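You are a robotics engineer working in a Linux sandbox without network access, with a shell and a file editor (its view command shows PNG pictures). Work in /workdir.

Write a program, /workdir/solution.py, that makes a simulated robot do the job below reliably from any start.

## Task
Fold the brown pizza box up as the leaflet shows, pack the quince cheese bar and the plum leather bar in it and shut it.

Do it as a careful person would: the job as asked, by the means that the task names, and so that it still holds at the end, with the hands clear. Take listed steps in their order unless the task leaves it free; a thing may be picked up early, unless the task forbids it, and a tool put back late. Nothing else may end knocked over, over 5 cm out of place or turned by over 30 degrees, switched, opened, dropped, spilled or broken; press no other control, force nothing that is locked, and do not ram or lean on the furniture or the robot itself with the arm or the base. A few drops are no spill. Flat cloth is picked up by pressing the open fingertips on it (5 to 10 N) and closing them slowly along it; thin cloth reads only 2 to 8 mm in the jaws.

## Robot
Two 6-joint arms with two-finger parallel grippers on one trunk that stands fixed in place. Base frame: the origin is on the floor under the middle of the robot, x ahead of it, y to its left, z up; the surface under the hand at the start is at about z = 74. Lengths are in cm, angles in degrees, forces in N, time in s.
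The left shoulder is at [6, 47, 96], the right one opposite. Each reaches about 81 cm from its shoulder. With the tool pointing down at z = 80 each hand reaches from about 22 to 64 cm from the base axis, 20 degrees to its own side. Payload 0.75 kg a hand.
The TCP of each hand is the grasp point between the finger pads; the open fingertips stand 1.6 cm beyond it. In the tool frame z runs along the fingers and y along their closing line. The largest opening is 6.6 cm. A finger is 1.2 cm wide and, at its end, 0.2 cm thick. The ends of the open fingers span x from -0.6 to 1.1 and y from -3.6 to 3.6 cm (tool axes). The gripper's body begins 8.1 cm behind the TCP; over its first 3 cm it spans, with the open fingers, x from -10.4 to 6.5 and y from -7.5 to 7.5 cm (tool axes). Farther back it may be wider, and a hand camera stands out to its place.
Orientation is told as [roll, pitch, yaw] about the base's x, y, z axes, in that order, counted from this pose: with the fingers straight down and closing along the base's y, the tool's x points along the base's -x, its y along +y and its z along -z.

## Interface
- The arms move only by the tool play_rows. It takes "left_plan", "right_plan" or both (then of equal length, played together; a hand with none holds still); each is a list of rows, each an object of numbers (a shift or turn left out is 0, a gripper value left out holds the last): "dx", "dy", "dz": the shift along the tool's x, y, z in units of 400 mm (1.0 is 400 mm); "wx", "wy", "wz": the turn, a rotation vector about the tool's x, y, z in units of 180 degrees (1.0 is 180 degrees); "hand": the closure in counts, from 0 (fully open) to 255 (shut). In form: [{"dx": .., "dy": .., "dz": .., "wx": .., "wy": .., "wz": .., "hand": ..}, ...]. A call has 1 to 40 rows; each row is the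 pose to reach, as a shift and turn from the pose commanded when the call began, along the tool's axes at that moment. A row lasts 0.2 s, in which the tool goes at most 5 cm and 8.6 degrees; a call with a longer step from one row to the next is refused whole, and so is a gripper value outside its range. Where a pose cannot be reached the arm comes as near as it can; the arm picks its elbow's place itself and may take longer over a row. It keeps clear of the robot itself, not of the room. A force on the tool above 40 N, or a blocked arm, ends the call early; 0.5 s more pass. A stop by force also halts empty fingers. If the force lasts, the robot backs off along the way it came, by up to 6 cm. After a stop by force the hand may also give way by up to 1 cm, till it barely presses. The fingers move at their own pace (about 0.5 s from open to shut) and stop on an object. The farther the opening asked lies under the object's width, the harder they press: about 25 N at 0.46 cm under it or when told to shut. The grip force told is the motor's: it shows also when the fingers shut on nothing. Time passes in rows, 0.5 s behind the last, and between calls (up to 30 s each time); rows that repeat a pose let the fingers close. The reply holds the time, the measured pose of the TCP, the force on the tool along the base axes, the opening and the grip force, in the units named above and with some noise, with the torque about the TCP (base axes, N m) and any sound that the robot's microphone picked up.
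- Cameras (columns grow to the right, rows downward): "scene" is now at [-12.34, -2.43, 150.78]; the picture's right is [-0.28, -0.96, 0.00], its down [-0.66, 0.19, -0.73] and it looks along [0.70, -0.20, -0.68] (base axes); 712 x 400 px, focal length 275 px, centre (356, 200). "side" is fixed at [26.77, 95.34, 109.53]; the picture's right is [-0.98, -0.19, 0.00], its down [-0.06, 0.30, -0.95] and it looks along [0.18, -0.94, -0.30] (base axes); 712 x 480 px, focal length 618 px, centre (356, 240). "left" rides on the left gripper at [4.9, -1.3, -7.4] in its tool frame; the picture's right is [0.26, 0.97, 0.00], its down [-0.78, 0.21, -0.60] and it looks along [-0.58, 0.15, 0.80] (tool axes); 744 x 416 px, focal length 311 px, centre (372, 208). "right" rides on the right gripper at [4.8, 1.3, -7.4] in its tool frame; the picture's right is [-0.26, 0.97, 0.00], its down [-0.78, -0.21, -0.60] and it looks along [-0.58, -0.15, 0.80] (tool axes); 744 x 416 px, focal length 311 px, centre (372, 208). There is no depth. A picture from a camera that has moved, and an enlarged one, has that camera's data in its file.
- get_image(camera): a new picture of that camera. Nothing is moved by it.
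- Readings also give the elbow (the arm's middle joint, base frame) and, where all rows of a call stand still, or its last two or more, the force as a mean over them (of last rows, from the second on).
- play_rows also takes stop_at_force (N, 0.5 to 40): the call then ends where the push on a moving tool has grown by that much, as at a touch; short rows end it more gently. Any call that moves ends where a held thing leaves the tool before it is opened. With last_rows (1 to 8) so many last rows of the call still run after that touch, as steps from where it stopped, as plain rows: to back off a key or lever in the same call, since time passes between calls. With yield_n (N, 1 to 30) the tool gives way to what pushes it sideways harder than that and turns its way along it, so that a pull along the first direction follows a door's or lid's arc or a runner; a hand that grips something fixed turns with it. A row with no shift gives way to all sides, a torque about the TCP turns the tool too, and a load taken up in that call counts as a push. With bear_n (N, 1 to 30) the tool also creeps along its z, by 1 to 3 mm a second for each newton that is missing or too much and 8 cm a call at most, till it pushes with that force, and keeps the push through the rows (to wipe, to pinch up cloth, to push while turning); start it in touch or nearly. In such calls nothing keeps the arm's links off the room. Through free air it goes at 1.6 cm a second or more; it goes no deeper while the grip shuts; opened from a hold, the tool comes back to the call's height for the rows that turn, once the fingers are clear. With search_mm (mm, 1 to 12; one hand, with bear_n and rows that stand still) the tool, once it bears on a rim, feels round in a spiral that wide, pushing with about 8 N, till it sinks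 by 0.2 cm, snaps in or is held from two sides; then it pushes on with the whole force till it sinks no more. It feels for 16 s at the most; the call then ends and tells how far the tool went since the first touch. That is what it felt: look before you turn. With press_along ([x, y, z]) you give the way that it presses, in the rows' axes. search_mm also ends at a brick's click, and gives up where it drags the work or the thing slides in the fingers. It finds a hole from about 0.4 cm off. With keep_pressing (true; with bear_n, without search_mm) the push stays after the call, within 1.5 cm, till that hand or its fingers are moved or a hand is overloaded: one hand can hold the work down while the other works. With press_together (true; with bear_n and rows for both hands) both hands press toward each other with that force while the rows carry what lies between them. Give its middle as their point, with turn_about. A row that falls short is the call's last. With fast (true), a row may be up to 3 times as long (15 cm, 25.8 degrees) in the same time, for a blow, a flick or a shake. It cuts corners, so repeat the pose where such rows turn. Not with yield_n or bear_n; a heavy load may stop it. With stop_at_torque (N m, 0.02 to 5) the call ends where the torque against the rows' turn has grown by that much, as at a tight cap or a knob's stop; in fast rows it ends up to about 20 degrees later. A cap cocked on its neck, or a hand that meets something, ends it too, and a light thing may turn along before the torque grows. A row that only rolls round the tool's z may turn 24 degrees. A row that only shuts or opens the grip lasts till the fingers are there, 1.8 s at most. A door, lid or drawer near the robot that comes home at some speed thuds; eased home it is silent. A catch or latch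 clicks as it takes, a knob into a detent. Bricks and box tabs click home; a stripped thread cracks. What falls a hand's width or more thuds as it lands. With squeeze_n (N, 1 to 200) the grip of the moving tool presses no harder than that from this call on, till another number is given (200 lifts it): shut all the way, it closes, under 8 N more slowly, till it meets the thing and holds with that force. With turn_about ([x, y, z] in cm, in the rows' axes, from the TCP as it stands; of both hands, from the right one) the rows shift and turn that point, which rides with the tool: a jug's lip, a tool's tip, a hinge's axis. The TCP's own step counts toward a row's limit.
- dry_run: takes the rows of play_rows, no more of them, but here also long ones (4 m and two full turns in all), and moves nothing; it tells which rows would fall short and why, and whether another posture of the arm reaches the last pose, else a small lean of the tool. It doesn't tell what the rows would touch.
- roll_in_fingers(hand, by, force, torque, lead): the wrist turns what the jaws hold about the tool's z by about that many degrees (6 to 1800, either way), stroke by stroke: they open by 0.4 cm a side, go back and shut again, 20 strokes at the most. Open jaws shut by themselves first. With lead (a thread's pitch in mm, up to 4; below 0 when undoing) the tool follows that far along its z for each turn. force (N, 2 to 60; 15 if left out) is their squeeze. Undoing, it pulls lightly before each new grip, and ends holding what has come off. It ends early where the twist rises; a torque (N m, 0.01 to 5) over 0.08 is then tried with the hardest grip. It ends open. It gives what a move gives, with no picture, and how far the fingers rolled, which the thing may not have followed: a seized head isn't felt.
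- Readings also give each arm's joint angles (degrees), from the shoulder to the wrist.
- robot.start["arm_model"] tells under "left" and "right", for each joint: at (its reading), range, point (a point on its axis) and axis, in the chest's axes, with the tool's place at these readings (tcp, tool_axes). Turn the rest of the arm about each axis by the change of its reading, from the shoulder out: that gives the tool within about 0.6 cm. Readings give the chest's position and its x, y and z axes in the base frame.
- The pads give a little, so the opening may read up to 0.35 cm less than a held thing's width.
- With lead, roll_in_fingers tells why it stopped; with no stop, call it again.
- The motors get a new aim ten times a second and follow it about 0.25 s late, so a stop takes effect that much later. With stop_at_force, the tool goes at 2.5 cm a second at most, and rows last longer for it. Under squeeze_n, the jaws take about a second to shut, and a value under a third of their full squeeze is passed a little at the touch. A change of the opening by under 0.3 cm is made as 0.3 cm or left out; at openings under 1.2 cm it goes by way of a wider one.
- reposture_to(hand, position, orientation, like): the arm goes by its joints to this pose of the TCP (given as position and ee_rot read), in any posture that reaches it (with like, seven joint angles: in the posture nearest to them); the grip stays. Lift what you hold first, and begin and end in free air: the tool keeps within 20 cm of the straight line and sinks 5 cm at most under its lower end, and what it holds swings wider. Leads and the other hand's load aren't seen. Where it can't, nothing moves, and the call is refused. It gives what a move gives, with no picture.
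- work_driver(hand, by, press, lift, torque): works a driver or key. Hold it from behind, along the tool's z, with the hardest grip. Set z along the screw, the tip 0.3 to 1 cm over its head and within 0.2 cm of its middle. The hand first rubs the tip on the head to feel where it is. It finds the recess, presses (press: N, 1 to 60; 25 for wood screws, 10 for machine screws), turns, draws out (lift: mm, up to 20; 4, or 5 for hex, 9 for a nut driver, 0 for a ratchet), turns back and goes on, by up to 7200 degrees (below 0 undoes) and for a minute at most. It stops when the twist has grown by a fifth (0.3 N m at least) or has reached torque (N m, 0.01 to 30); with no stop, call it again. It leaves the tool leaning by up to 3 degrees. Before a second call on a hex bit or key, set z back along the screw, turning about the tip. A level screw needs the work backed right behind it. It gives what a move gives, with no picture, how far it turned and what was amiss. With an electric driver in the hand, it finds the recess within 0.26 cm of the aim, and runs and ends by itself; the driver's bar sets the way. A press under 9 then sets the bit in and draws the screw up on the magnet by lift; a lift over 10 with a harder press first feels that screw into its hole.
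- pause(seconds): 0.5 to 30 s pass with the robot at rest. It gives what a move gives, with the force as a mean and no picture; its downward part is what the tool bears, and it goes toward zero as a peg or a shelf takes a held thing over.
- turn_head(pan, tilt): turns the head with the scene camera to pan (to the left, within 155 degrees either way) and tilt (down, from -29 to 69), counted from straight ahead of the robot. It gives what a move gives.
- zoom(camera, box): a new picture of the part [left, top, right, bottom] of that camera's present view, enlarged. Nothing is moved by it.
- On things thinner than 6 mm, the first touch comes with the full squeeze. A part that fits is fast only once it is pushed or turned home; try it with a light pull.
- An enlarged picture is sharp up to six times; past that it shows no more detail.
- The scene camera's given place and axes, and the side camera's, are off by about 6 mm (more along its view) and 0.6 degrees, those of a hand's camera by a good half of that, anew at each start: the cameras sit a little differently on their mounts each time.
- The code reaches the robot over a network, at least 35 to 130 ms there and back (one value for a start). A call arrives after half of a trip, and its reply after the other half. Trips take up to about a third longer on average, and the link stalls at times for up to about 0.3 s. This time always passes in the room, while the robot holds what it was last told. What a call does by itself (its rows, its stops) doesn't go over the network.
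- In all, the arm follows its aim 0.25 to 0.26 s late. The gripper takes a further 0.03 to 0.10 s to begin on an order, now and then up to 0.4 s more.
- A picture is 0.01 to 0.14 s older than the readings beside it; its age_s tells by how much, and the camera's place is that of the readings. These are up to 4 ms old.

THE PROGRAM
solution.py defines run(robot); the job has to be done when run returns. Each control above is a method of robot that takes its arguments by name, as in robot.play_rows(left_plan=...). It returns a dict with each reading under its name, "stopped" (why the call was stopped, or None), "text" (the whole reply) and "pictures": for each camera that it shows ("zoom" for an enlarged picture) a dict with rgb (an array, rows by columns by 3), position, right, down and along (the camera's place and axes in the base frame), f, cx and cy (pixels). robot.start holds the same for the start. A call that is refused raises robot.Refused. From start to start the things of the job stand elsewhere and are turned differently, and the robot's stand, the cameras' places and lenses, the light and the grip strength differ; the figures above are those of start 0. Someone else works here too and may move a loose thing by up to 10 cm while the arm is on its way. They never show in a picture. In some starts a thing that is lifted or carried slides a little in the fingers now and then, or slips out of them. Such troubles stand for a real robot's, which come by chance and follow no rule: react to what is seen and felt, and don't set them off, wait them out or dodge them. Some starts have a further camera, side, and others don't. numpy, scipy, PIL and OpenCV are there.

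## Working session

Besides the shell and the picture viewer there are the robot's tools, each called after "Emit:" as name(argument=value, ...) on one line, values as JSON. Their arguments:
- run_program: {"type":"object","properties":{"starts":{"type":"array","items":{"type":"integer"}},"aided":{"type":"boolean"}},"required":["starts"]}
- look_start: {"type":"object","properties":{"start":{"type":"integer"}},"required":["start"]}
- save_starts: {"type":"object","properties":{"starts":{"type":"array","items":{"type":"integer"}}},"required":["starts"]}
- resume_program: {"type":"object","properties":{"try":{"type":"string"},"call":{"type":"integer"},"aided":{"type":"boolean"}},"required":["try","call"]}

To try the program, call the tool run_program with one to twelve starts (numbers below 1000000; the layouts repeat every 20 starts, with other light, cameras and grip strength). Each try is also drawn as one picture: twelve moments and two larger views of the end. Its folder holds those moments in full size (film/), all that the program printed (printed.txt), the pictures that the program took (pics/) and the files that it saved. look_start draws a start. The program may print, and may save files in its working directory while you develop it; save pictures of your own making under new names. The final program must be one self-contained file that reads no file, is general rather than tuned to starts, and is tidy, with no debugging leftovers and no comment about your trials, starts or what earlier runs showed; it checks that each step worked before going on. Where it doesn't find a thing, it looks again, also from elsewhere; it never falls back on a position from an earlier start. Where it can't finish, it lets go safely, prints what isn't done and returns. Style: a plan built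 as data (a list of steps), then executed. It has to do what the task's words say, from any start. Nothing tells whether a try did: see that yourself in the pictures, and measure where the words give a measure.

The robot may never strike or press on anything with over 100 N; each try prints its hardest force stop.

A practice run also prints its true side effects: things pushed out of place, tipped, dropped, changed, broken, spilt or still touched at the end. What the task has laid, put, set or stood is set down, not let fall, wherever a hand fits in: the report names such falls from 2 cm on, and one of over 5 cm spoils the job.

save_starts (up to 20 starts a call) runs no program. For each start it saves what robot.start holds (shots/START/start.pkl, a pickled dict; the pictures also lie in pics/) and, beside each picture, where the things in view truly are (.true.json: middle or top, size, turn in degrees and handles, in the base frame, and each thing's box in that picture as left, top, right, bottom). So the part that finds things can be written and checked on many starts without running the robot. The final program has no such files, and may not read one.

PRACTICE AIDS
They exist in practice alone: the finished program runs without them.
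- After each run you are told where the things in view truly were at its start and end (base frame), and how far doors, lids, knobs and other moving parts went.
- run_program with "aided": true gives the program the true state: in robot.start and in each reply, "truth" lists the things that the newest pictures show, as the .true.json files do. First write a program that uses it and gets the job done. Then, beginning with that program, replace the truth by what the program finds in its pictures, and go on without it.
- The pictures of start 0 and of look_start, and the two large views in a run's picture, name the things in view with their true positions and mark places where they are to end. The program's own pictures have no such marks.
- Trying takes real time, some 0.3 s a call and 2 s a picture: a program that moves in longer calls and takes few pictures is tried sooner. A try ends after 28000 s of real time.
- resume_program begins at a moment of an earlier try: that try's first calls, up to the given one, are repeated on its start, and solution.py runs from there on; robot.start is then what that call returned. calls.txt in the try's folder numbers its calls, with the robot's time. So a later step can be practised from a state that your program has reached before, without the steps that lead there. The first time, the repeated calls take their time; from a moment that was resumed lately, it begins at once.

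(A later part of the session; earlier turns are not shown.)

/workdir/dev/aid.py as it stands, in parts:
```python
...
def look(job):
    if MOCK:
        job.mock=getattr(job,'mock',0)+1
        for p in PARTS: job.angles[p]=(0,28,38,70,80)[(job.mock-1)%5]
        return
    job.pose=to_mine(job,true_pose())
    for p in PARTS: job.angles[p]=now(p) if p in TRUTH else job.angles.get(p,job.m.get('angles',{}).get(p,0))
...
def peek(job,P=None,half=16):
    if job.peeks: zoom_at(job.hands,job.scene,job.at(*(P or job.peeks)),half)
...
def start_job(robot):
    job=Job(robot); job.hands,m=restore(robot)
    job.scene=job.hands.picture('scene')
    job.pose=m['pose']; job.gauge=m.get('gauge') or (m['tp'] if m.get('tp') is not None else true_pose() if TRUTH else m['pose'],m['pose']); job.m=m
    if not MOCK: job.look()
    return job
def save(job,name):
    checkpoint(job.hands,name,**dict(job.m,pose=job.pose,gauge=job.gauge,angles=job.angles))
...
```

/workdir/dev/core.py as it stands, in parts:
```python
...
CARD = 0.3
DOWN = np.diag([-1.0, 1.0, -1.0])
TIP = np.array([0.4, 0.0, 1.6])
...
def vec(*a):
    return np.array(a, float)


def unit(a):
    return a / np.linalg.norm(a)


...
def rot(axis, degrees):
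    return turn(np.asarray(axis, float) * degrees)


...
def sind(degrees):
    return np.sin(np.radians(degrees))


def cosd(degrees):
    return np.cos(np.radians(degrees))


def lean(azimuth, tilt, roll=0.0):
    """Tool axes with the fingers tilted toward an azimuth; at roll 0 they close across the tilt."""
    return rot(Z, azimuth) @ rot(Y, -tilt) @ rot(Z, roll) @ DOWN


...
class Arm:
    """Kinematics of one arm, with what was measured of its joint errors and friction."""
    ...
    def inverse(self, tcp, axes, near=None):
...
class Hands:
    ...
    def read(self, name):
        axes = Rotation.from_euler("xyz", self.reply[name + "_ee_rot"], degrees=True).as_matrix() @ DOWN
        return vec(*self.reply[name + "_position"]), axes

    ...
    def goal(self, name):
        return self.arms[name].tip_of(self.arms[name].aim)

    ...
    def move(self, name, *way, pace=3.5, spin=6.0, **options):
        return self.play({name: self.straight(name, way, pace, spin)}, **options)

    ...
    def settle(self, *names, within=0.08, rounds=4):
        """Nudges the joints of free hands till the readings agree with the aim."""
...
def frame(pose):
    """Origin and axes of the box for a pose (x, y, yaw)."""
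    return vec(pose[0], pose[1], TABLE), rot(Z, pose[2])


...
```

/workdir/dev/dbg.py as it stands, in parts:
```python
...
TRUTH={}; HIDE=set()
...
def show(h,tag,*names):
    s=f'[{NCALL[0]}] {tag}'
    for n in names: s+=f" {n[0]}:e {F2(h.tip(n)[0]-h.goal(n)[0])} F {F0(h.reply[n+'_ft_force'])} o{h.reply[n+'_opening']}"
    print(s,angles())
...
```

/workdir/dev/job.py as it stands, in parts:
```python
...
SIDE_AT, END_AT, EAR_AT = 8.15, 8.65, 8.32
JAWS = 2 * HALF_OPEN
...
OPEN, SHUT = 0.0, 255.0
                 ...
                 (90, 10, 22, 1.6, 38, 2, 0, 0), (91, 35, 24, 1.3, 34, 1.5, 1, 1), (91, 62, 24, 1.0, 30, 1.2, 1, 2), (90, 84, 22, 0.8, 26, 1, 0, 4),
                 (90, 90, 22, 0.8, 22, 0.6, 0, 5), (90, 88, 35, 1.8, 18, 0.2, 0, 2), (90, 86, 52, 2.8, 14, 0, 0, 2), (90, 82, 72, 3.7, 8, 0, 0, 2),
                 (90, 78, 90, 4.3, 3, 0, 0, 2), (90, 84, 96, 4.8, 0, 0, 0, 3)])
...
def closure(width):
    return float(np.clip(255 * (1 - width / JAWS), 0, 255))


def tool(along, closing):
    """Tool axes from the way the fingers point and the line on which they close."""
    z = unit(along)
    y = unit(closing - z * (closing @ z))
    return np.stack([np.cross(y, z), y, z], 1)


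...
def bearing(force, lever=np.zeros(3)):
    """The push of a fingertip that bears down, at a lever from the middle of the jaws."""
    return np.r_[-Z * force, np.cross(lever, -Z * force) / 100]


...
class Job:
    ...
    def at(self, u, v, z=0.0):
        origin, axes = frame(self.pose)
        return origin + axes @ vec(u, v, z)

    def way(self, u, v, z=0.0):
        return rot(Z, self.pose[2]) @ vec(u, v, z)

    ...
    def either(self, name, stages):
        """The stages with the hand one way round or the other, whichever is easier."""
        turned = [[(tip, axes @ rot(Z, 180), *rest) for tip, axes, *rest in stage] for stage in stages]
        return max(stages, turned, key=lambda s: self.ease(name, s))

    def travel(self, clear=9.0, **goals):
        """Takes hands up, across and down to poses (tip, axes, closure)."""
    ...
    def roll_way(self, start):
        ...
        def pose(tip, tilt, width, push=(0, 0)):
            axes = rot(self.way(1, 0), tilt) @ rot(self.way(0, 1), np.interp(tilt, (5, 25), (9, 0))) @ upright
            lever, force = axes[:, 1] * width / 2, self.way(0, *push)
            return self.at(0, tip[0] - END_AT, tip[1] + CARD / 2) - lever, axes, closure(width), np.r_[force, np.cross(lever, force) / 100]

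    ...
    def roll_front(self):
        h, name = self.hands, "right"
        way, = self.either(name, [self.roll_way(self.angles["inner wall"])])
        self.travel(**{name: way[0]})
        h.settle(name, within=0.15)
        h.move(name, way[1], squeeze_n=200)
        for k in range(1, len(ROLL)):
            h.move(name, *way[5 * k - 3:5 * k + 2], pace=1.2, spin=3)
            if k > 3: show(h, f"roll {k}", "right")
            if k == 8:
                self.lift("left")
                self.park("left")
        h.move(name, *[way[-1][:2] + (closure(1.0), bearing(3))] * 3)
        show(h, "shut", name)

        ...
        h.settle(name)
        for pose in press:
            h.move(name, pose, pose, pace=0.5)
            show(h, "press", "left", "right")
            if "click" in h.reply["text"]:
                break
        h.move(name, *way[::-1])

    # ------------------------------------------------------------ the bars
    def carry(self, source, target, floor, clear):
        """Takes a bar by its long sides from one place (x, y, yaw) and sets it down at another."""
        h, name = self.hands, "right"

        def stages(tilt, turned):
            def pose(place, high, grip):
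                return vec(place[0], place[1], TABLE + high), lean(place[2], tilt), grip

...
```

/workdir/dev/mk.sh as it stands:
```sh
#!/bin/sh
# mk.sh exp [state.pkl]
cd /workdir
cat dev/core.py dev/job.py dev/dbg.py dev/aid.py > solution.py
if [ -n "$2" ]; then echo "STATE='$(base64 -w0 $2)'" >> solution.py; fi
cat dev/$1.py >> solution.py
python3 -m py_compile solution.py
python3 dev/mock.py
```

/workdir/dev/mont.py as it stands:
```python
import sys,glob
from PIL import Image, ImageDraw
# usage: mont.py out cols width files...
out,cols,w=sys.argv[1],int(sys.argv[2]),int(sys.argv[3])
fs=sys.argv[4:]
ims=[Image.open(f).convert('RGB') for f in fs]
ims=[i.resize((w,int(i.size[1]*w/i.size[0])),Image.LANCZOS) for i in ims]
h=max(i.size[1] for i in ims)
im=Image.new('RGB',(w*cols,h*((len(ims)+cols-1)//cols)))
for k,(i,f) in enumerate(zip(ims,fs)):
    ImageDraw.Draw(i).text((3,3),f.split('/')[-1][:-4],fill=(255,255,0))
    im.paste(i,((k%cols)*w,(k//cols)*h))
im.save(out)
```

View /workdir/runs/054_start0/film.png

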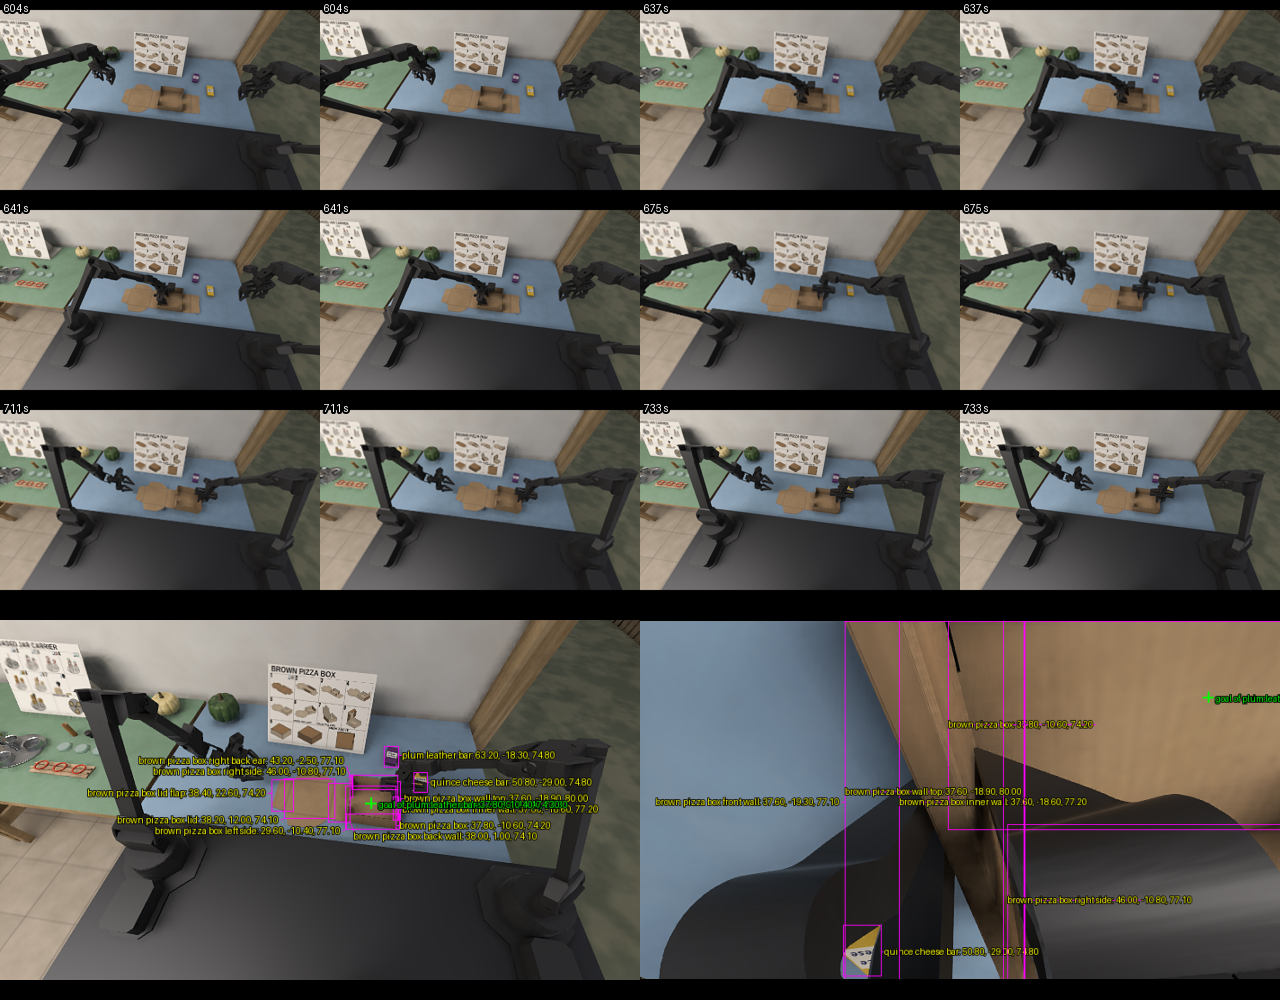

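```bash
cd /workdir; python3 - <<'E'
s=open('dev/job.py').read()
a=s.index("                 (90, 90, 22, 0.8, 22, 0.6, 0, 5)"); b=s.index("PARK =")
s=s[:a]+"                 (90, 90, 22, 0.8, 22, 0.6, 0, 5), (90, 88, 35, 1.9, 18, 0.2, 0, 2), (90, 88, 48, 3.2, 12, 0, 0, 2), (90, 88, 60, 4.4, 6, 0, 0, 2)])\n"+s[b:]
s=s.replace("rot(self.way(1, 0), tilt) @ rot(self.way(0, 1), np.interp(tilt, (5, 25), (9, 0))) @ upright","rot(self.way(1, 0), tilt) @ upright")
a=s.index("        h.move(name, *[way[-1][:2] + (closure(1.0)"); b=s.index("    # ------------------------------------------------------------ the bars")
s=s[:a]+'''
    def on_front(self, width=0.0, lean_out=0.0, force=0.0, pose=None, pitch=0.0, up=0.0):
        """The right hand's pose astride the rolled front wall, for a pose of the box and a pitch about its front edge."""
        origin, axes = frame(self.pose if pose is None else pose)
        swing, flip = rot(axes[:, 0], pitch), np.sign(self.hands.goal("right")[1][:, 1] @ axes[:, 1])
        tip = origin - axes[:, 1] * END_AT + swing @ axes @ vec(0, 0.33, 2.2) + Z * up
        return tip, swing @ rot(axes[:, 0], lean_out) @ tool(-Z, axes[:, 1] * flip), closure(width), bearing(force)

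    def seat_tabs(self):
        """Pinches the rolled wall flat and rocks the jaws, so that the inner finger drags the tabs down into their slots."""
        h, name = self.hands, "right"
        for force in (8, 14, 20):
            h.move(name, *[self.on_front(width, 6) for width in (2.4, 1.8, 1.2, 0, 0, 0)], pace=0.5)
            show(h, "pinched", name)
            for lean_out in (0, -5, -10):
                h.move(name, *[self.on_front(0, lean_out, force)] * 2, spin=2)
                show(h, f"rock {lean_out}", name)
                if "click" in h.reply["text"]:
                    h.move(name, self.on_front(0, 0, 4), spin=2)
                    return
            h.move(name, self.on_front(0, 0), spin=3)

'''+s[b:]
s=s.replace("if k > 3: show","if k > 7: show")
open('dev/job.py','w').write(s)
E
cat > dev/y1.py <<'E'
def run(robot):
    job=start_job(robot); h=job.hands; r,l='right','left'; HIDE.update(['LBE','RBE','LFE','RFE'])
    job.look(); job.roll_front(); save(job,'rolled'); job.look(); job.seat_tabs(); show(h,'seated',r); save(job,'front')
    HIDE.update(['FW','LS','RS']); job.peeks=(0,14,6)
    job.look()
    h.move(r,job.on_front(pitch=15),job.on_front(pitch=15),spin=4)
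    show(h,'tilted',r); print({k:TRUTH[k]['centre'] for k in('lid flap',) if k in TRUTH})
    def jaw(slope,back=0.0,width=0.0):
        along=job.way(0,cosd(max(slope,35)),sind(max(slope,35)))
        return job.at(0,END_AT+22.1*cosd(slope),22.1*sind(slope)+0.15)+along*(2.3+back),tool(-along,np.cross(job.way(1,0),along)),closure(width)
    on,up,down,off=job.either(l,[[jaw(13,8,JAWS),jaw(13,0,JAWS)]+[jaw(13)]*5,[jaw(a) for a in range(16,95,4)],[jaw(a) for a in range(90,1,-4)],[jaw(14)]+[jaw(14,0,4)]*4+[jaw(14,7,4)]])
    job.travel(left=on[0]); h.move(l,*on[1:],squeeze_n=8); show(h,'on',l); job.peek()
    h.move(r,job.on_front(),job.on_front(force=8),spin=4); show(h,'down',r)
    save(job,'on')
    for k in range(0,20,5):
        h.move(l,*up[k:k+5],pace=2); show(h,f'a{32+4*k}',l)
    job.peek()
    h.move(l,*down[:12],pace=2); show(h,'half',l)
    h.move(l,*down[12:],pace=2); show(h,'low',l,r)
    h.move(l,*off); show(h,'off'); job.peek(); save(job,'hover')
E
sh dev/mk.sh y1 runs/053_start0/state_iw.pkl
```

```text
mock ok
```

Emit:
resume_program(try="053_start0", call=340, aided=true)

```text
start 0: the program ran to its end; ended at 715 s after 44 calls; force stops 0; side effects: sweets box front is still touched; sweets box inner is still touched; picture: runs/055_start0/film.png
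truly, at the start (base frame, cm): brown pizza box middle [42.2, 10.4, 74.1], turned -10.0 degrees; quince cheese bar middle [37.3, -24.0, 74.8], turned -64.0 degrees; brown pizza box inside top [42.2, 10.5, 74.3], turned -10.0 degrees; plum leather bar middle [63.2, -18.3, 74.8], turned -99.0 degrees; brown pizza box left front ear middle [29.3, 1.3, 74.1], turned to -0.0 degrees (shut 90.0, open 0.0); brown pizza box left side middle [31.3, 12.3, 74.1], turned to -0.0 degrees (shut 90.0, open 0.0); brown pizza box inner wall middle [39.0, -7.4, 74.1], turned to -0.0 degrees (shut 90.0, open 0.0); brown pizza box front wall middle [40.1, -1.0, 74.1], turned to -0.0 degrees (shut 90.0, open 0.0); brown pizza box wall top middle [39.5, -4.2, 74.1], turned to -0.0 degrees (shut 90.0, open 0.0); brown pizza box left back ear middle [33.3, 23.4, 74.1], turned to 0.0 degrees (shut 90.0, open 0.0); brown pizza box back wall middle [44.2, 21.8, 74.1], turned to -0.0 degrees (shut 90.0, open 0.0); brown pizza box right front ear middle [51.0, -2.7, 74.1], turned to -0.0 degrees (shut 90.0, open 0.0); brown pizza box right side middle [53.1, 8.4, 74.1], turned to -0.0 degrees (shut 90.0, open 0.0); brown pizza box left lid wing middle [36.5, 34.8, 74.1], turned to 0.0 degrees (shut 90.0, open 0.0); brown pizza box right back ear middle [55.0, 19.5, 74.1], turned to 0.0 degrees (shut 90.0, open 0.0)
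truly, at the end (base frame, cm): brown pizza box middle [38.1, 1.3, 74.1], turned 0.0 degrees; quince cheese bar middle [50.8, -29.0, 74.8], turned -91.0 degrees; brown pizza box inside top [38.1, 1.5, 74.3], turned 0.0 degrees; plum leather bar middle [63.2, -18.3, 74.8], turned -99.0 degrees; brown pizza box inner wall middle [38.0, -6.7, 77.2], turned to 99.5 degrees (shut 90.0, open 0.0); brown pizza box front wall middle [38.0, -7.3, 77.1], turned to 89.7 degrees (shut 90.0, open 0.0); brown pizza box wall top middle [38.0, -7.0, 80.0], turned to 80.9 degrees (shut 90.0, open 0.0); brown pizza box right front ear middle [43.3, -7.0, 77.1], turned to 89.6 degrees (shut 90.0, open 0.0); brown pizza box left front ear middle [32.8, -7.0, 77.1], turned to 89.6 degrees (shut 90.0, open 0.0); brown pizza box lid flap middle [38.2, 33.8, 79.9], turned to 8.5 degrees (shut 90.0, open 0.0); brown pizza box right side middle [46.3, 1.3, 77.1], turned to 88.8 degrees (shut 90.0, open 0.0); brown pizza box left side middle [29.9, 1.4, 77.1], turned to 88.8 degrees (shut 90.0, open 0.0); brown pizza box right back ear middle [43.4, 9.5, 77.1], turned to 92.5 degrees (shut 90.0, open 0.0); brown pizza box left back ear middle [32.8, 9.6, 77.1], turned to 92.5 degrees (shut 90.0, open 0.0); brown pizza box lid middle [38.1, 23.6, 77.3], turned to -0.7 degrees (shut 90.0, open 0.0); brown pizza box back wall middle [38.1, 12.8, 74.8], turned to 13.3 degrees (shut 90.0, open 0.0)
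truly, parts that move: brown pizza box left front ear turns from 90 (shut) to 0 (open) degrees: -0 at the start, -0 to 99.6 on the way, 89.6 at the end; brown pizza box left side turns from 90 (shut) to 0 (open) degrees: -0 at the start, -0 to 90.4 on the way, 88.8 at the end; brown pizza box inner wall turns from 90 (shut) to 0 (open) degrees: -0 at the start, -0 to 109 on the way, 99.5 at the end; brown pizza box front wall turns from 90 (shut) to 0 (open) degrees: -0 at the start, -0 to 90.7 on the way, 89.7 at the end; brown pizza box wall top turns from 90 (shut) to 0 (open) degrees: -0 at the start, -1 to 98.1 on the way, 80.9 at the end; brown pizza box left back ear turns from 90 (shut) to 0 (open) degrees: 0 at the start, 0 to 92.9 on the way, 92.5 at the end; brown pizza box back wall turns from 90 (shut) to 0 (open) degrees: -0 at the start, -2.6 to 13.3 on the way, 13.3 at the end; brown pizza box right front ear turns from 90 (shut) to 0 (open) degrees: -0 at the start, -0 to 98.8 on the way, 89.6 at the end
[353] roll 8 r:e 0.12,0.54,0.39 F -6,-6,10 o2.51 | FW=85 IW=28 LS=86 RS=87 WT=72 @38.1,0.9,74.1 0 t0
[358] roll 9 r:e 0.16,0.47,0.64 F -8,-10,11 o2.79 | FW=91 IW=27 LS=89 RS=89 WT=79 @38.1,0.9,74.1 0 t0
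[359] roll 10 r:e 0.14,0.39,0.40 F -8,-9,6 o3.15 | FW=90 IW=32 LS=90 RS=90 WT=98 @38.1,0.9,74.1 0 t0
[360] roll 11 r:e 0.00,0.44,0.15 F -8,-9,7 o3.24 | FW=90 IW=48 LS=90 RS=90 WT=98 @38.1,0.9,74.1 0 t0
== checkpoint rolled at call 360 t=672.3
[361] pinched r:e -0.14,0.57,0.16 F 10,13,0 o2.09 | FW=89 IW=65 LS=90 RS=90 WT=96 @38.2,0.8,74.2 1 t0
[362] rock 0 r:e -0.14,0.49,0.04 F -8,-9,13 o2.12 | FW=89 IW=65 LS=90 RS=90 WT=96 @38.2,0.7,74.1 1 t0
[363] rock -5 r:e -0.13,0.50,-0.06 F -8,-11,10 o2.24 | FW=89 IW=66 LS=90 RS=90 WT=95 @38.2,0.7,74.1 1 t0
[364] rock -10 r:e -0.15,0.53,-0.13 F -8,-14,10 o2.37 | FW=90 IW=72 LS=89 RS=89 WT=89 @38.2,0.7,74.1 1 t0
[366] pinched r:e -0.10,0.50,0.10 F 6,7,-1 o0.97 | FW=90 IW=109 LS=88 RS=88 WT=70 @38.1,1.3,74.3 0 t1
[367] rock 0 r:e -0.07,0.31,0.06 F -6,-10,20 o0.92 | FW=90 IW=109 LS=88 RS=88 WT=70 @38.1,1.1,74.2 0 t0
  [368] TEXT None heard: click, click
[368] rock -5 r:e -0.08,0.27,-0.03 F -8,-13,20 o0.87 | FW=90 IW=101 LS=89 RS=89 WT=80 @38.1,1.1,74.1 0 t0
[369] seated r:e -0.11,0.29,-0.10 F 10,13,0 o0.85 | FW=90 IW=101 LS=89 RS=89 WT=80 @38.1,1.1,74.2 0 t1
== checkpoint front at call 369 t=686.8
[370] tilted r:e 0.03,0.33,-0.04 F 10,11,-0 o0.85 | BW=-3 IW=101 WT=80 @38.2,0.9,76.4 0 t15
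{'lid flap': [38.0, 33.4, 83.5]}
[373] on l:e -0.22,-0.13,-0.08 F -1,2,3 o0.33 | BW=-3 IW=101 L=-3 LF=26 WT=79 @38.2,0.9,76.3 0 t13
[375] down r:e -0.13,0.39,-0.07 F 2,2,14 o0.85 | BW=-3 IW=101 L=7 LF=18 WT=80 @38.0,1.4,74.2 0 t0
== checkpoint on at call 375 t=700.5
[376] a32 l:e -0.12,0.05,-0.07 F 4,1,-10 o0.26 | BW=-3 IW=100 L=12 LF=4 WT=80 @38.1,1.4,74.5 0 t2
[377] a52 l:e -0.12,0.09,-0.19 F -1,2,-6 o0.27 | BW=-3 IW=100 L=12 WT=80 @38.1,1.4,74.4 0 t1
[378] a72 l:e -0.09,0.03,-0.20 F -10,7,-3 o0.27 | BW=-3 IW=100 L=11 WT=80 @38.2,1.4,74.3 -1 t1
[379] a92 l:e -0.19,0.01,-0.16 F -11,14,-5 o0.27 | BW=-3 IW=100 L=9 WT=80 @38.2,1.4,74.4 -1 t2
[381] half l:e -0.08,0.08,0.00 F 2,-1,2 o0.25 | BW=-3 IW=100 WT=81 @38.1,1.4,74.4 0 t1
[382] low l:e -0.09,0.01,0.10 F -6,0,6 o0.33 r:e -0.14,0.37,-0.09 F 1,2,12 o0.85 | BW=-3 IW=100 LF=25 WT=81 @38.0,1.4,74.1 0 t0
[383] off | BW=13 IW=100 LF=8 WT=81 @38.1,1.3,74.2 0 t0
== checkpoint hover at call 384 t=715.2
```

```bash
cd /workdir; python3 dev/mont.py tmp/m.png 3 520 $(ls runs/055_start0/pics/*zoom.png | tail -3)
```

```text
(no output)
```

View /workdir/tmp/m.png

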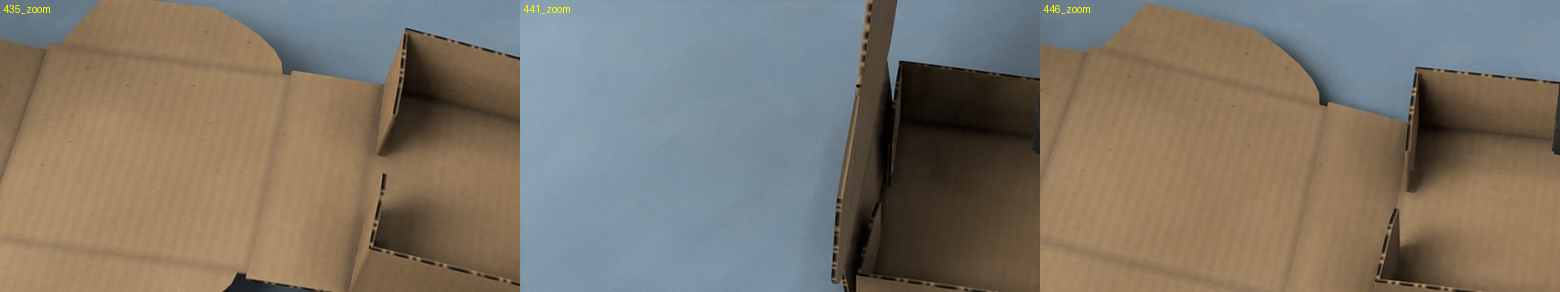

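```bash
cd /workdir; python3 - <<'E'
s=open('dev/job.py').read()
b=s.index("    # ------------------------------------------------------------ the bars")
s=s[:b]+'''    def take_front(self):
        h, name = self.hands, "right"
        tip, axes, *_ = self.on_front(3.5)
        way, = self.either(name, [[(tip + Z * up, axes, closure(3.5)) for up in (6, 0)]])
        self.travel(clear=10, **{name: way[0]})
        h.settle(name, within=0.15, rounds=2)
        h.move(name, way[1], *[self.on_front()] * 4, pace=2, squeeze_n=200)
        show(h, "taken", name)

    def leave_front(self):
        h, name = self.hands, "right"
        h.move(name, *[self.on_front(3.0)] * 3, self.on_front(3.0, up=7))

    def shift_box(self, target):
        start = self.pose
        n = int(max(np.linalg.norm((target - start)[:2]), abs(target[2] - start[2]) / 2.5) / 1.2) + 2
        way = [self.on_front(pose=start + (target - start) * t, pitch=3, up=0.5) for t in np.arange(n + 1) / n]
        self.hands.move("right", *way, *[self.on_front(pose=target, force=3)] * 2)
        self.pose = target
        show(self.hands, "shifted", "right")

    def sweep(self, u, v, out, azimuth, goal):
        """Folds a flap of the raised lid: a finger goes under it, the other hand presses the lid down, the finger goes round."""
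        h, radius = self.hands, 3.2
        axes = lean(self.pose[2] + azimuth - 90, 50)

        def pose(angle, back=0.0, up=0.0, force=0.0):
            tip = self.at(u, v, CARD / 2 + up) + radius * (self.way(*out) * cosd(angle) + Z * sind(angle))
            return tip + unit(axes[:, 2] * (-1, -1, 0)) * back, axes, SHUT, bearing(force)

        self.travel(clear=12, left=pose(10, 6, 0.3))
        h.settle("left", within=0.15, rounds=2)
        h.move("left", pose(10), pace=1.5)
        show(h, "under", "left")
        self.peek()
        pin = [(self.at(-1.5 * out[0], END_AT + 13.3 * cosd(slope), 0.5 + 13.3 * sind(slope)), lean(self.pose[2] + 90, 20), SHUT) for slope in (25, 12, 0)]
        self.travel(clear=12, right=pin[0])
        h.move("right", *pin[1:], pin[2] + (bearing(11),), pace=0.8)
        show(h, "pinned", "left", "right")
        self.peek()
        h.move("left", *[pose(a, force=max(0, a - 140) / 4) for a in np.r_[10:goal:8, goal, goal]])
        show(h, "over", "left")
        self.peek()
        h.move("left", *[pose(a) for a in np.r_[goal:59:-12]], pose(60, 5, 2), pose(60, 7, 8))
        h.move("right", *pin[::-1], pace=1.5)
        show(h, "off")

'''+s[b:]
open('dev/job.py','w').write(s)
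E
cat > dev/y2.py <<'E'
def run(robot):
    job=start_job(robot); h=job.hands; r,l='right','left'; HIDE.update(['LBE','RBE','LFE','RFE','FW','LS','RS','IW','WT'])
    job.peeks=(0,24,3); job.look()
    job.shift_box(vec(38,-14,12)); job.leave_front(); job.look()
    job.sweep(7.7,26.7,(1,0),-20,162); job.look()
    job.take_front(); job.shift_box(vec(37,-14,-5)); job.leave_front(); job.look()
    job.sweep(-7.7,26.7,(-1,0),20,162); job.look(); save(job,'wings')
    job.sweep(0,30.65,(0,1),0,132); job.peek(); job.look(); save(job,'flap')
E
sh dev/mk.sh y2 runs/055_start0/state_hover.pkl
```

```text
MOCK: body low/near left [26.2 20.1 87.2] [17.1 20.3 88.7]
[410] shifted r:e -0.52,-0.47,-1.15 F -0,0,0 o0.0 | 
MOCK: body low/near left [26.2 20.1 87.2] [17.1 20.3 88.7]

  File "solution.py", line 1124, in run
    job.sweep(-7.7,26.7,(-1,0),20,162); job.look(); save(job,'wings')
  File "solution.py", line 992, in sweep
    self.travel(clear=12, left=pose(10, 6, 0.3))
  File "solution.py", line 753, in travel
    h.play({name: h.straight(name, [goal], pace=2.5) for name, goal in goals.items()})
  File "solution.py", line 244, in straight
    q = arm.motors_at(tip0 + (tip - tip0) * t, axes0 @ turn(swing * t), q)
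  File "solution.py", line 136, in motors_at
    raise Failed(f"the {self.name} hand does not reach {np.round(tip, 1)}")
Failed: the left hand does not reach [27.  19.3 75. ]
```

```bash
cd /workdir; cat > tmp/t.py <<'E'
exec(open('/workdir/dev/core.py').read())
np.set_printoptions(precision=0,suppress=True)
a=Arm('left')
for tip in [(27,19.3,75),(27,13,75),(27,8,75),(30,13,75),(30,19,75)]:
  for az in (-75,-90,-100):
    R=lean(az,50); print(tip,az,a.inverse(vec(*tip)-R@TIP,R))
E
python3 tmp/t.py
```

```text
(27, 19.3, 75) -75 [  35.   29.  149.  140.   49. -179.]
(27, 19.3, 75) -90 [  29.   30.  143.  113.   47. -172.]
(27, 19.3, 75) -100 [  26.   31.  138.   96.   48. -165.]
(27, 13, 75) -75 [  47.   30.  141.  148.   43. -174.]
(27, 13, 75) -90 [  40.   32.  136.  120.   43. -165.]
(27, 13, 75) -100 [  37.   33.  131.  102.   44. -159.]
(27, 8, 75) -75 [  54.   32.  133.  153.   36. -171.]
(27, 8, 75) -90 [  47.   34.  128.  123.   38. -160.]
(27, 8, 75) -100 [  44.   35.  124.  104.   41. -153.]
(30, 13, 75) -75 [  43.   31.  137.  141.   40. -170.]
(30, 13, 75) -90 [  36.   33.  131.  112.   42. -160.]
(30, 13, 75) -100 [  34.   34.  125.   96.   45. -153.]
(30, 19, 75) -75 [  32.   30.  144.  133.   46. -174.]
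(30, 19, 75) -90 [  26.   31.  137.  106.   46. -165.]
(30, 19, 75) -100 [  24.   33.  132.   90.   48. -159.]
```

```bash
cd /workdir; python3 - <<'E'
s=open('dev/job.py').read()
s=s.replace("axes = lean(self.pose[2] + azimuth - 90, 50)","axes = lean(self.pose[2] + azimuth - 90, 45, 180)")
open('dev/job.py','w').write(s)
E
sed -i 's/vec(37,-14,-5)/vec(38,-14,-7)/' dev/y2.py
sh dev/mk.sh y2 runs/055_start0/state_hover.pkl
```

```text
MOCK: hands 2.5 apart in play 47
MOCK: hands 2.5 apart in play 48
mock ok
```

Emit:
resume_program(try="055_start0", call=384, aided=true)

```text
start 0: the program ran to its end; ended at 809 s after 56 calls; force stops 0; side effects: none; picture: runs/056_start0/film.png
truly, at the start (base frame, cm): brown pizza box middle [42.2, 10.4, 74.1], turned -10.0 degrees; quince cheese bar middle [37.3, -24.0, 74.8], turned -64.0 degrees; brown pizza box inside top [42.2, 10.5, 74.3], turned -10.0 degrees; plum leather bar middle [63.2, -18.3, 74.8], turned -99.0 degrees; brown pizza box left front ear middle [29.3, 1.3, 74.1], turned to -0.0 degrees (shut 90.0, open 0.0); brown pizza box left side middle [31.3, 12.3, 74.1], turned to -0.0 degrees (shut 90.0, open 0.0); brown pizza box inner wall middle [39.0, -7.4, 74.1], turned to -0.0 degrees (shut 90.0, open 0.0); brown pizza box front wall middle [40.1, -1.0, 74.1], turned to -0.0 degrees (shut 90.0, open 0.0); brown pizza box wall top middle [39.5, -4.2, 74.1], turned to -0.0 degrees (shut 90.0, open 0.0); brown pizza box left back ear middle [33.3, 23.4, 74.1], turned to 0.0 degrees (shut 90.0, open 0.0); brown pizza box back wall middle [44.2, 21.8, 74.1], turned to -0.0 degrees (shut 90.0, open 0.0); brown pizza box right front ear middle [51.0, -2.7, 74.1], turned to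 -0.0 degrees (shut 90.0, open 0.0); brown pizza box right side middle [53.1, 8.4, 74.1], turned to -0.0 degrees (shut 90.0, open 0.0); brown pizza box left lid wing middle [36.5, 34.8, 74.1], turned to 0.0 degrees (shut 90.0, open 0.0); brown pizza box right back ear middle [55.0, 19.5, 74.1], turned to 0.0 degrees (shut 90.0, open 0.0)
truly, at the end (base frame, cm): brown pizza box middle [40.1, -16.2, 74.1], turned -2.0 degrees; quince cheese bar middle [50.8, -29.0, 74.8], turned -91.0 degrees; brown pizza box inside top [40.1, -16.1, 74.3], turned -2.0 degrees; plum leather bar middle [63.2, -18.3, 74.8], turned -99.0 degrees; brown pizza box lid middle [41.0, 6.2, 76.2], turned to -1.3 degrees (shut 90.0, open 0.0); brown pizza box right lid wing middle [49.5, 5.9, 78.3], turned to 69.0 degrees (shut 90.0, open 0.0); brown pizza box lid flap middle [41.4, 15.0, 79.6], turned to 65.7 degrees (shut 90.0, open 0.0); brown pizza box back wall middle [40.5, -4.7, 74.6], turned to 9.0 degrees (shut 90.0, open 0.0); brown pizza box left lid wing middle [31.1, 7.0, 76.4], turned to 4.6 degrees (shut 90.0, open 0.0); brown pizza box right back ear middle [45.7, -8.3, 77.1], turned to 92.4 degrees (shut 90.0, open 0.0); brown pizza box left back ear middle [35.1, -7.8, 77.1], turned to 92.4 degrees (shut 90.0, open 0.0); brown pizza box right side middle [48.3, -16.6, 77.1], turned to 88.8 degrees (shut 90.0, open 0.0); brown pizza box left side middle [31.9, -15.9, 77.1], turned to 88.8 degrees (shut 90.0, open 0.0); brown pizza box inner wall middle [39.7, -24.2, 77.2], turned to 98.5 degrees (shut 90.0, open 0.0); brown pizza box wall top middle [39.7, -24.6, 80.0], turned to 80.7 degrees (shut 90.0, open 0.0); brown pizza box front wall middle [39.7, -24.9, 77.1], turned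 to 89.6 degrees (shut 90.0, open 0.0)
truly, parts that move: brown pizza box left front ear turns from 90 (shut) to 0 (open) degrees: -0 at the start, -0 to 99.6 on the way, 89.6 at the end; brown pizza box left side turns from 90 (shut) to 0 (open) degrees: -0 at the start, -0 to 90.4 on the way, 88.8 at the end; brown pizza box inner wall turns from 90 (shut) to 0 (open) degrees: -0 at the start, -0 to 109 on the way, 98.5 at the end; brown pizza box front wall turns from 90 (shut) to 0 (open) degrees: -0 at the start, -0 to 90.7 on the way, 89.6 at the end; brown pizza box wall top turns from 90 (shut) to 0 (open) degrees: -0 at the start, -1 to 98.1 on the way, 80.7 at the end; brown pizza box left back ear turns from 90 (shut) to 0 (open) degrees: 0 at the start, 0 to 92.9 on the way, 92.4 at the end; brown pizza box back wall turns from 90 (shut) to 0 (open) degrees: -0 at the start, -2.6 to 13.3 on the way, 9 at the end; brown pizza box right front ear turns from 90 (shut) to 0 (open) degrees: -0 at the start, -0 to 98.8 on the way, 89.6 at the end
[386] shifted r:e -0.08,0.35,-0.03 F -8,-8,6 o0.85 | BW=13 LF=8 @37.9,-14.1,74.1 11 t0
[392] under l:e -0.14,-0.01,0.04 F -8,5,6 o0.0 | BW=13 LF=8 @37.9,-14.1,74.1 11 t0
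[397] pinned l:e 0.35,0.43,-0.14 F -4,4,5 o0.0 r:e 0.20,-0.06,0.86 F 6,9,20 o0.0 | BW=10 LLW=8 LF=8 RLW=12 @36.9,-14.2,76.9 8 t13
[399] over l:e 2.28,1.38,0.36 F 11,2,11 o0.0 | BW=9 LF=8 RLW=134 @36.9,-14.5,75.6 9 t9
[402] off | BW=10 LF=8 RLW=69 @37.0,-14.6,74.1 9 t0
[408] taken r:e -0.01,0.09,-0.05 F -5,-4,4 o0.85 | BW=10 LF=8 RLW=69 @37.0,-14.6,74.1 9 t0
[409] shifted r:e -0.11,-0.13,-0.08 F -8,-6,7 o0.85 | BW=10 LF=8 RLW=69 @37.6,-14.7,74.1 -8 t0
[414] under l:e -0.14,0.14,0.09 F -4,5,5 o0.0 | BW=10 LF=8 RLW=69 @37.8,-15.2,74.1 -8 t0
[419] pinned l:e -0.32,0.15,-0.27 F -2,1,-1 o0.0 r:e 0.30,-0.42,0.17 F -6,-8,16 o0.0 | BW=10 LLW=15 LF=8 RLW=69 @39.7,-15.7,75.9 -3 t10
[421] over l:e -0.61,0.49,-0.44 F -8,9,14 o0.0 | BW=9 LLW=5 LF=8 RLW=69 @40.0,-15.9,75.5 -3 t9
[424] off | BW=9 LLW=5 LF=8 RLW=69 @40.0,-16.0,74.1 -3 t0
== checkpoint wings at call 424 t=787.4
[429] under l:e -0.08,0.09,-0.13 F -9,6,9 o0.0 | BW=9 LLW=5 LF=8 RLW=69 @40.0,-16.0,74.1 -3 t0
[434] pinned l:e 0.02,0.01,-0.14 F -2,4,4 o0.0 r:e -0.01,-0.49,-0.08 F 4,6,15 o0.0 | BW=9 LLW=5 LF=33 RLW=69 @40.1,-16.1,75.5 -2 t9
[436] over l:e 0.52,0.59,-0.06 F -5,7,6 o0.0 | BW=9 LLW=5 LF=127 RLW=69 @40.1,-16.1,75.5 -2 t9
[439] off | BW=9 LLW=5 LF=66 RLW=69 @40.1,-16.2,74.1 -2 t0
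== checkpoint flap at call 440 t=809.3
```

```bash
cd /workdir; python3 dev/mont.py tmp/m.png 3 520 $(ls runs/056_start0/pics/*zoom.png | tail -10 | head -9)
```

```text
(no output)
```

View /workdir/tmp/m.png

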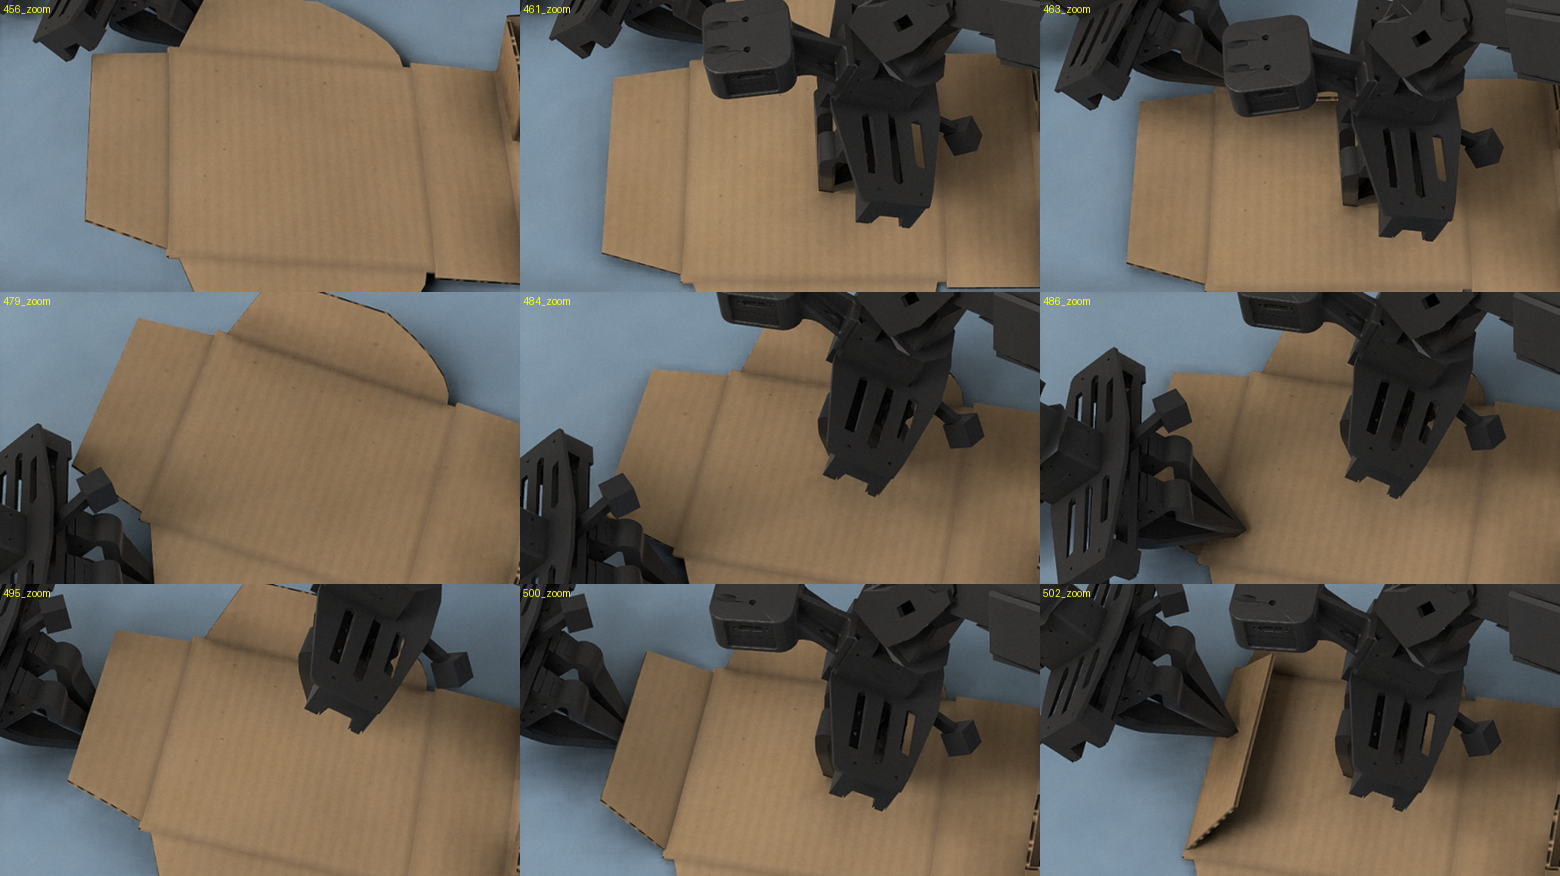

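```bash
cd /workdir; python3 - <<'E'
s=open('dev/job.py').read()
a=s.index("    def sweep("); b=s.index("    # ------------------------------------------------------------ the bars")
s=s[:a]+'''    def sweep(self, sign, goal):
        """Folds a wing (sign 1 or -1) or the flap (0): a finger goes under it, the other hand presses the lid down, the finger goes round."""
        h, radius = self.hands, 3.7
        crease, out = (self.at(7.7 * sign, 26.4, CARD / 2), self.way(sign, 0)) if sign else (self.at(0, 30.65, CARD / 2), self.way(0, 1))
        axes = lean(self.pose[2] - 90, 45, 90 * sign if sign else 180)

        def pose(angle, force=0.0, back=0.0, up=0.0, width=0.0):
            lever = self.way(0, 1, -1) * width * 0.354
            push = force * (Z * cosd(angle + 9) - out * sind(angle + 9))
            tip = crease + radius * (out * cosd(angle) + Z * sind(angle)) + self.way(0, back, up)
            return tip - lever, axes, closure(width), np.r_[push, np.cross(lever, push) / 100]

        wide = JAWS * abs(sign)
        self.travel(clear=12, left=pose(7, back=6, up=0.3, width=wide))
        h.settle("left", within=0.15, rounds=2)
        h.move("left", pose(7, width=wide), pace=1.5)
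        show(h, "under", "left")
        pin = [(self.at(-1.3 * sign, END_AT + 12.8 * cosd(slope), 0.5 + 12.8 * sind(slope)), lean(self.pose[2] + 90, 20), closure(5))
               for slope in (25, 12, 0)]
        self.travel(clear=12, right=pin[0])
        h.move("right", *pin[1:], pin[2] + (bearing(15),), pace=0.8)
        show(h, "pinned", "left", "right")
        self.peek()
        for first, last in ((7, 70), (70, 105), (105, 130), (130, goal)):
            h.move("left", *[pose(a, 3.0, width=wide * np.clip((70 - a) / 30, 0, 1)) for a in np.linspace(first, last, (last - first) // 7 + 2)[1:]])
            show(h, f"at {last}", "left")
            h.settle("left", within=0.4, rounds=2)
            show(h, f"settled", "left")
        self.peek()
        h.arms["left"].trim = np.zeros(6)
        h.move("left", *[pose(a, (a - 60) / 30) for a in np.r_[goal:59:-12]], pose(60, 0, 5, 2), pose(60, 0, 7, 8))
        h.move("right", *pin[::-1], pace=1.5)
        show(h, "off")

'''+s[b:]
open('dev/job.py','w').write(s)
E
cat > dev/y2.py <<'E'
def run(robot):
    job=start_job(robot); h=job.hands; r,l='right','left'; HIDE.update(['LBE','RBE','LFE','RFE','FW','LS','RS','IW','WT'])
    job.peeks=(0,24,3); job.look()
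    job.shift_box(vec(36,-14,12)); job.leave_front(); job.look()
    job.sweep(1,165); job.look()
    job.take_front(); job.shift_box(vec(37,-14,0)); job.leave_front(); job.look()
    job.sweep(-1,165); job.look(); save(job,'wings')
    job.sweep(0,135); job.peek(); job.look(); save(job,'flap')
E
sh dev/mk.sh y2 runs/055_start0/state_hover.pkl; python3 - <<'E'
exec(open('/workdir/dev/core.py').read())
print(lean(-90,45,90).round(2))
E
```

```text
MOCK: body low/near left [27.5 17.3 87.3] [18.4 19.3 90. ]
MOCK: body low/near left [27.  17.2 87.3] [17.4 18.9 89.6]
MOCK: body low/near left [26.5 17.2 87.3] [16.5 18.6 89.4]
MOCK: body low/near left [26.  17.1 87.2] [15.7 18.4 89.2]
MOCK: body low/near left [25.5 17.  87.2] [15.  18.3 89. ]
MOCK: body low/near left [25.  17.  87.2] [14.5 18.2 89. ]
... 47 in all
mock ok
[[-1.    0.    0.  ]
 [-0.    0.71 -0.71]
 [-0.   -0.71 -0.71]]
```

```bash
cd /workdir; sed -i 's/45, 90 \* sign if sign else 180/45, -90 * sign if sign else 180/' dev/job.py; sh dev/mk.sh y2 runs/055_start0/state_hover.pkl
```

```text
MOCK: hands 2.4 apart in play 18
MOCK: hands 2.3 apart in play 20
MOCK: hands 1.8 apart in play 21
MOCK: hands 1.4 apart in play 22
MOCK: hands 1.2 apart in play 23
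MOCK: hands 1.2 apart in play 24
... 13 in all
mock ok
```

```bash
cd /workdir; sed -i 's/END_AT + 12.8 \* cosd(slope), 0.5 + 12.8 \* sind(slope)), lean(self.pose\[2\] + 90, 20)/END_AT + 12.0 * cosd(slope), 0.5 + 12.0 * sind(slope)), lean(self.pose[2] + 90, 25)/' dev/job.py; sh dev/mk.sh y2 runs/055_start0/state_hover.pkl
```

```text
mock ok
```

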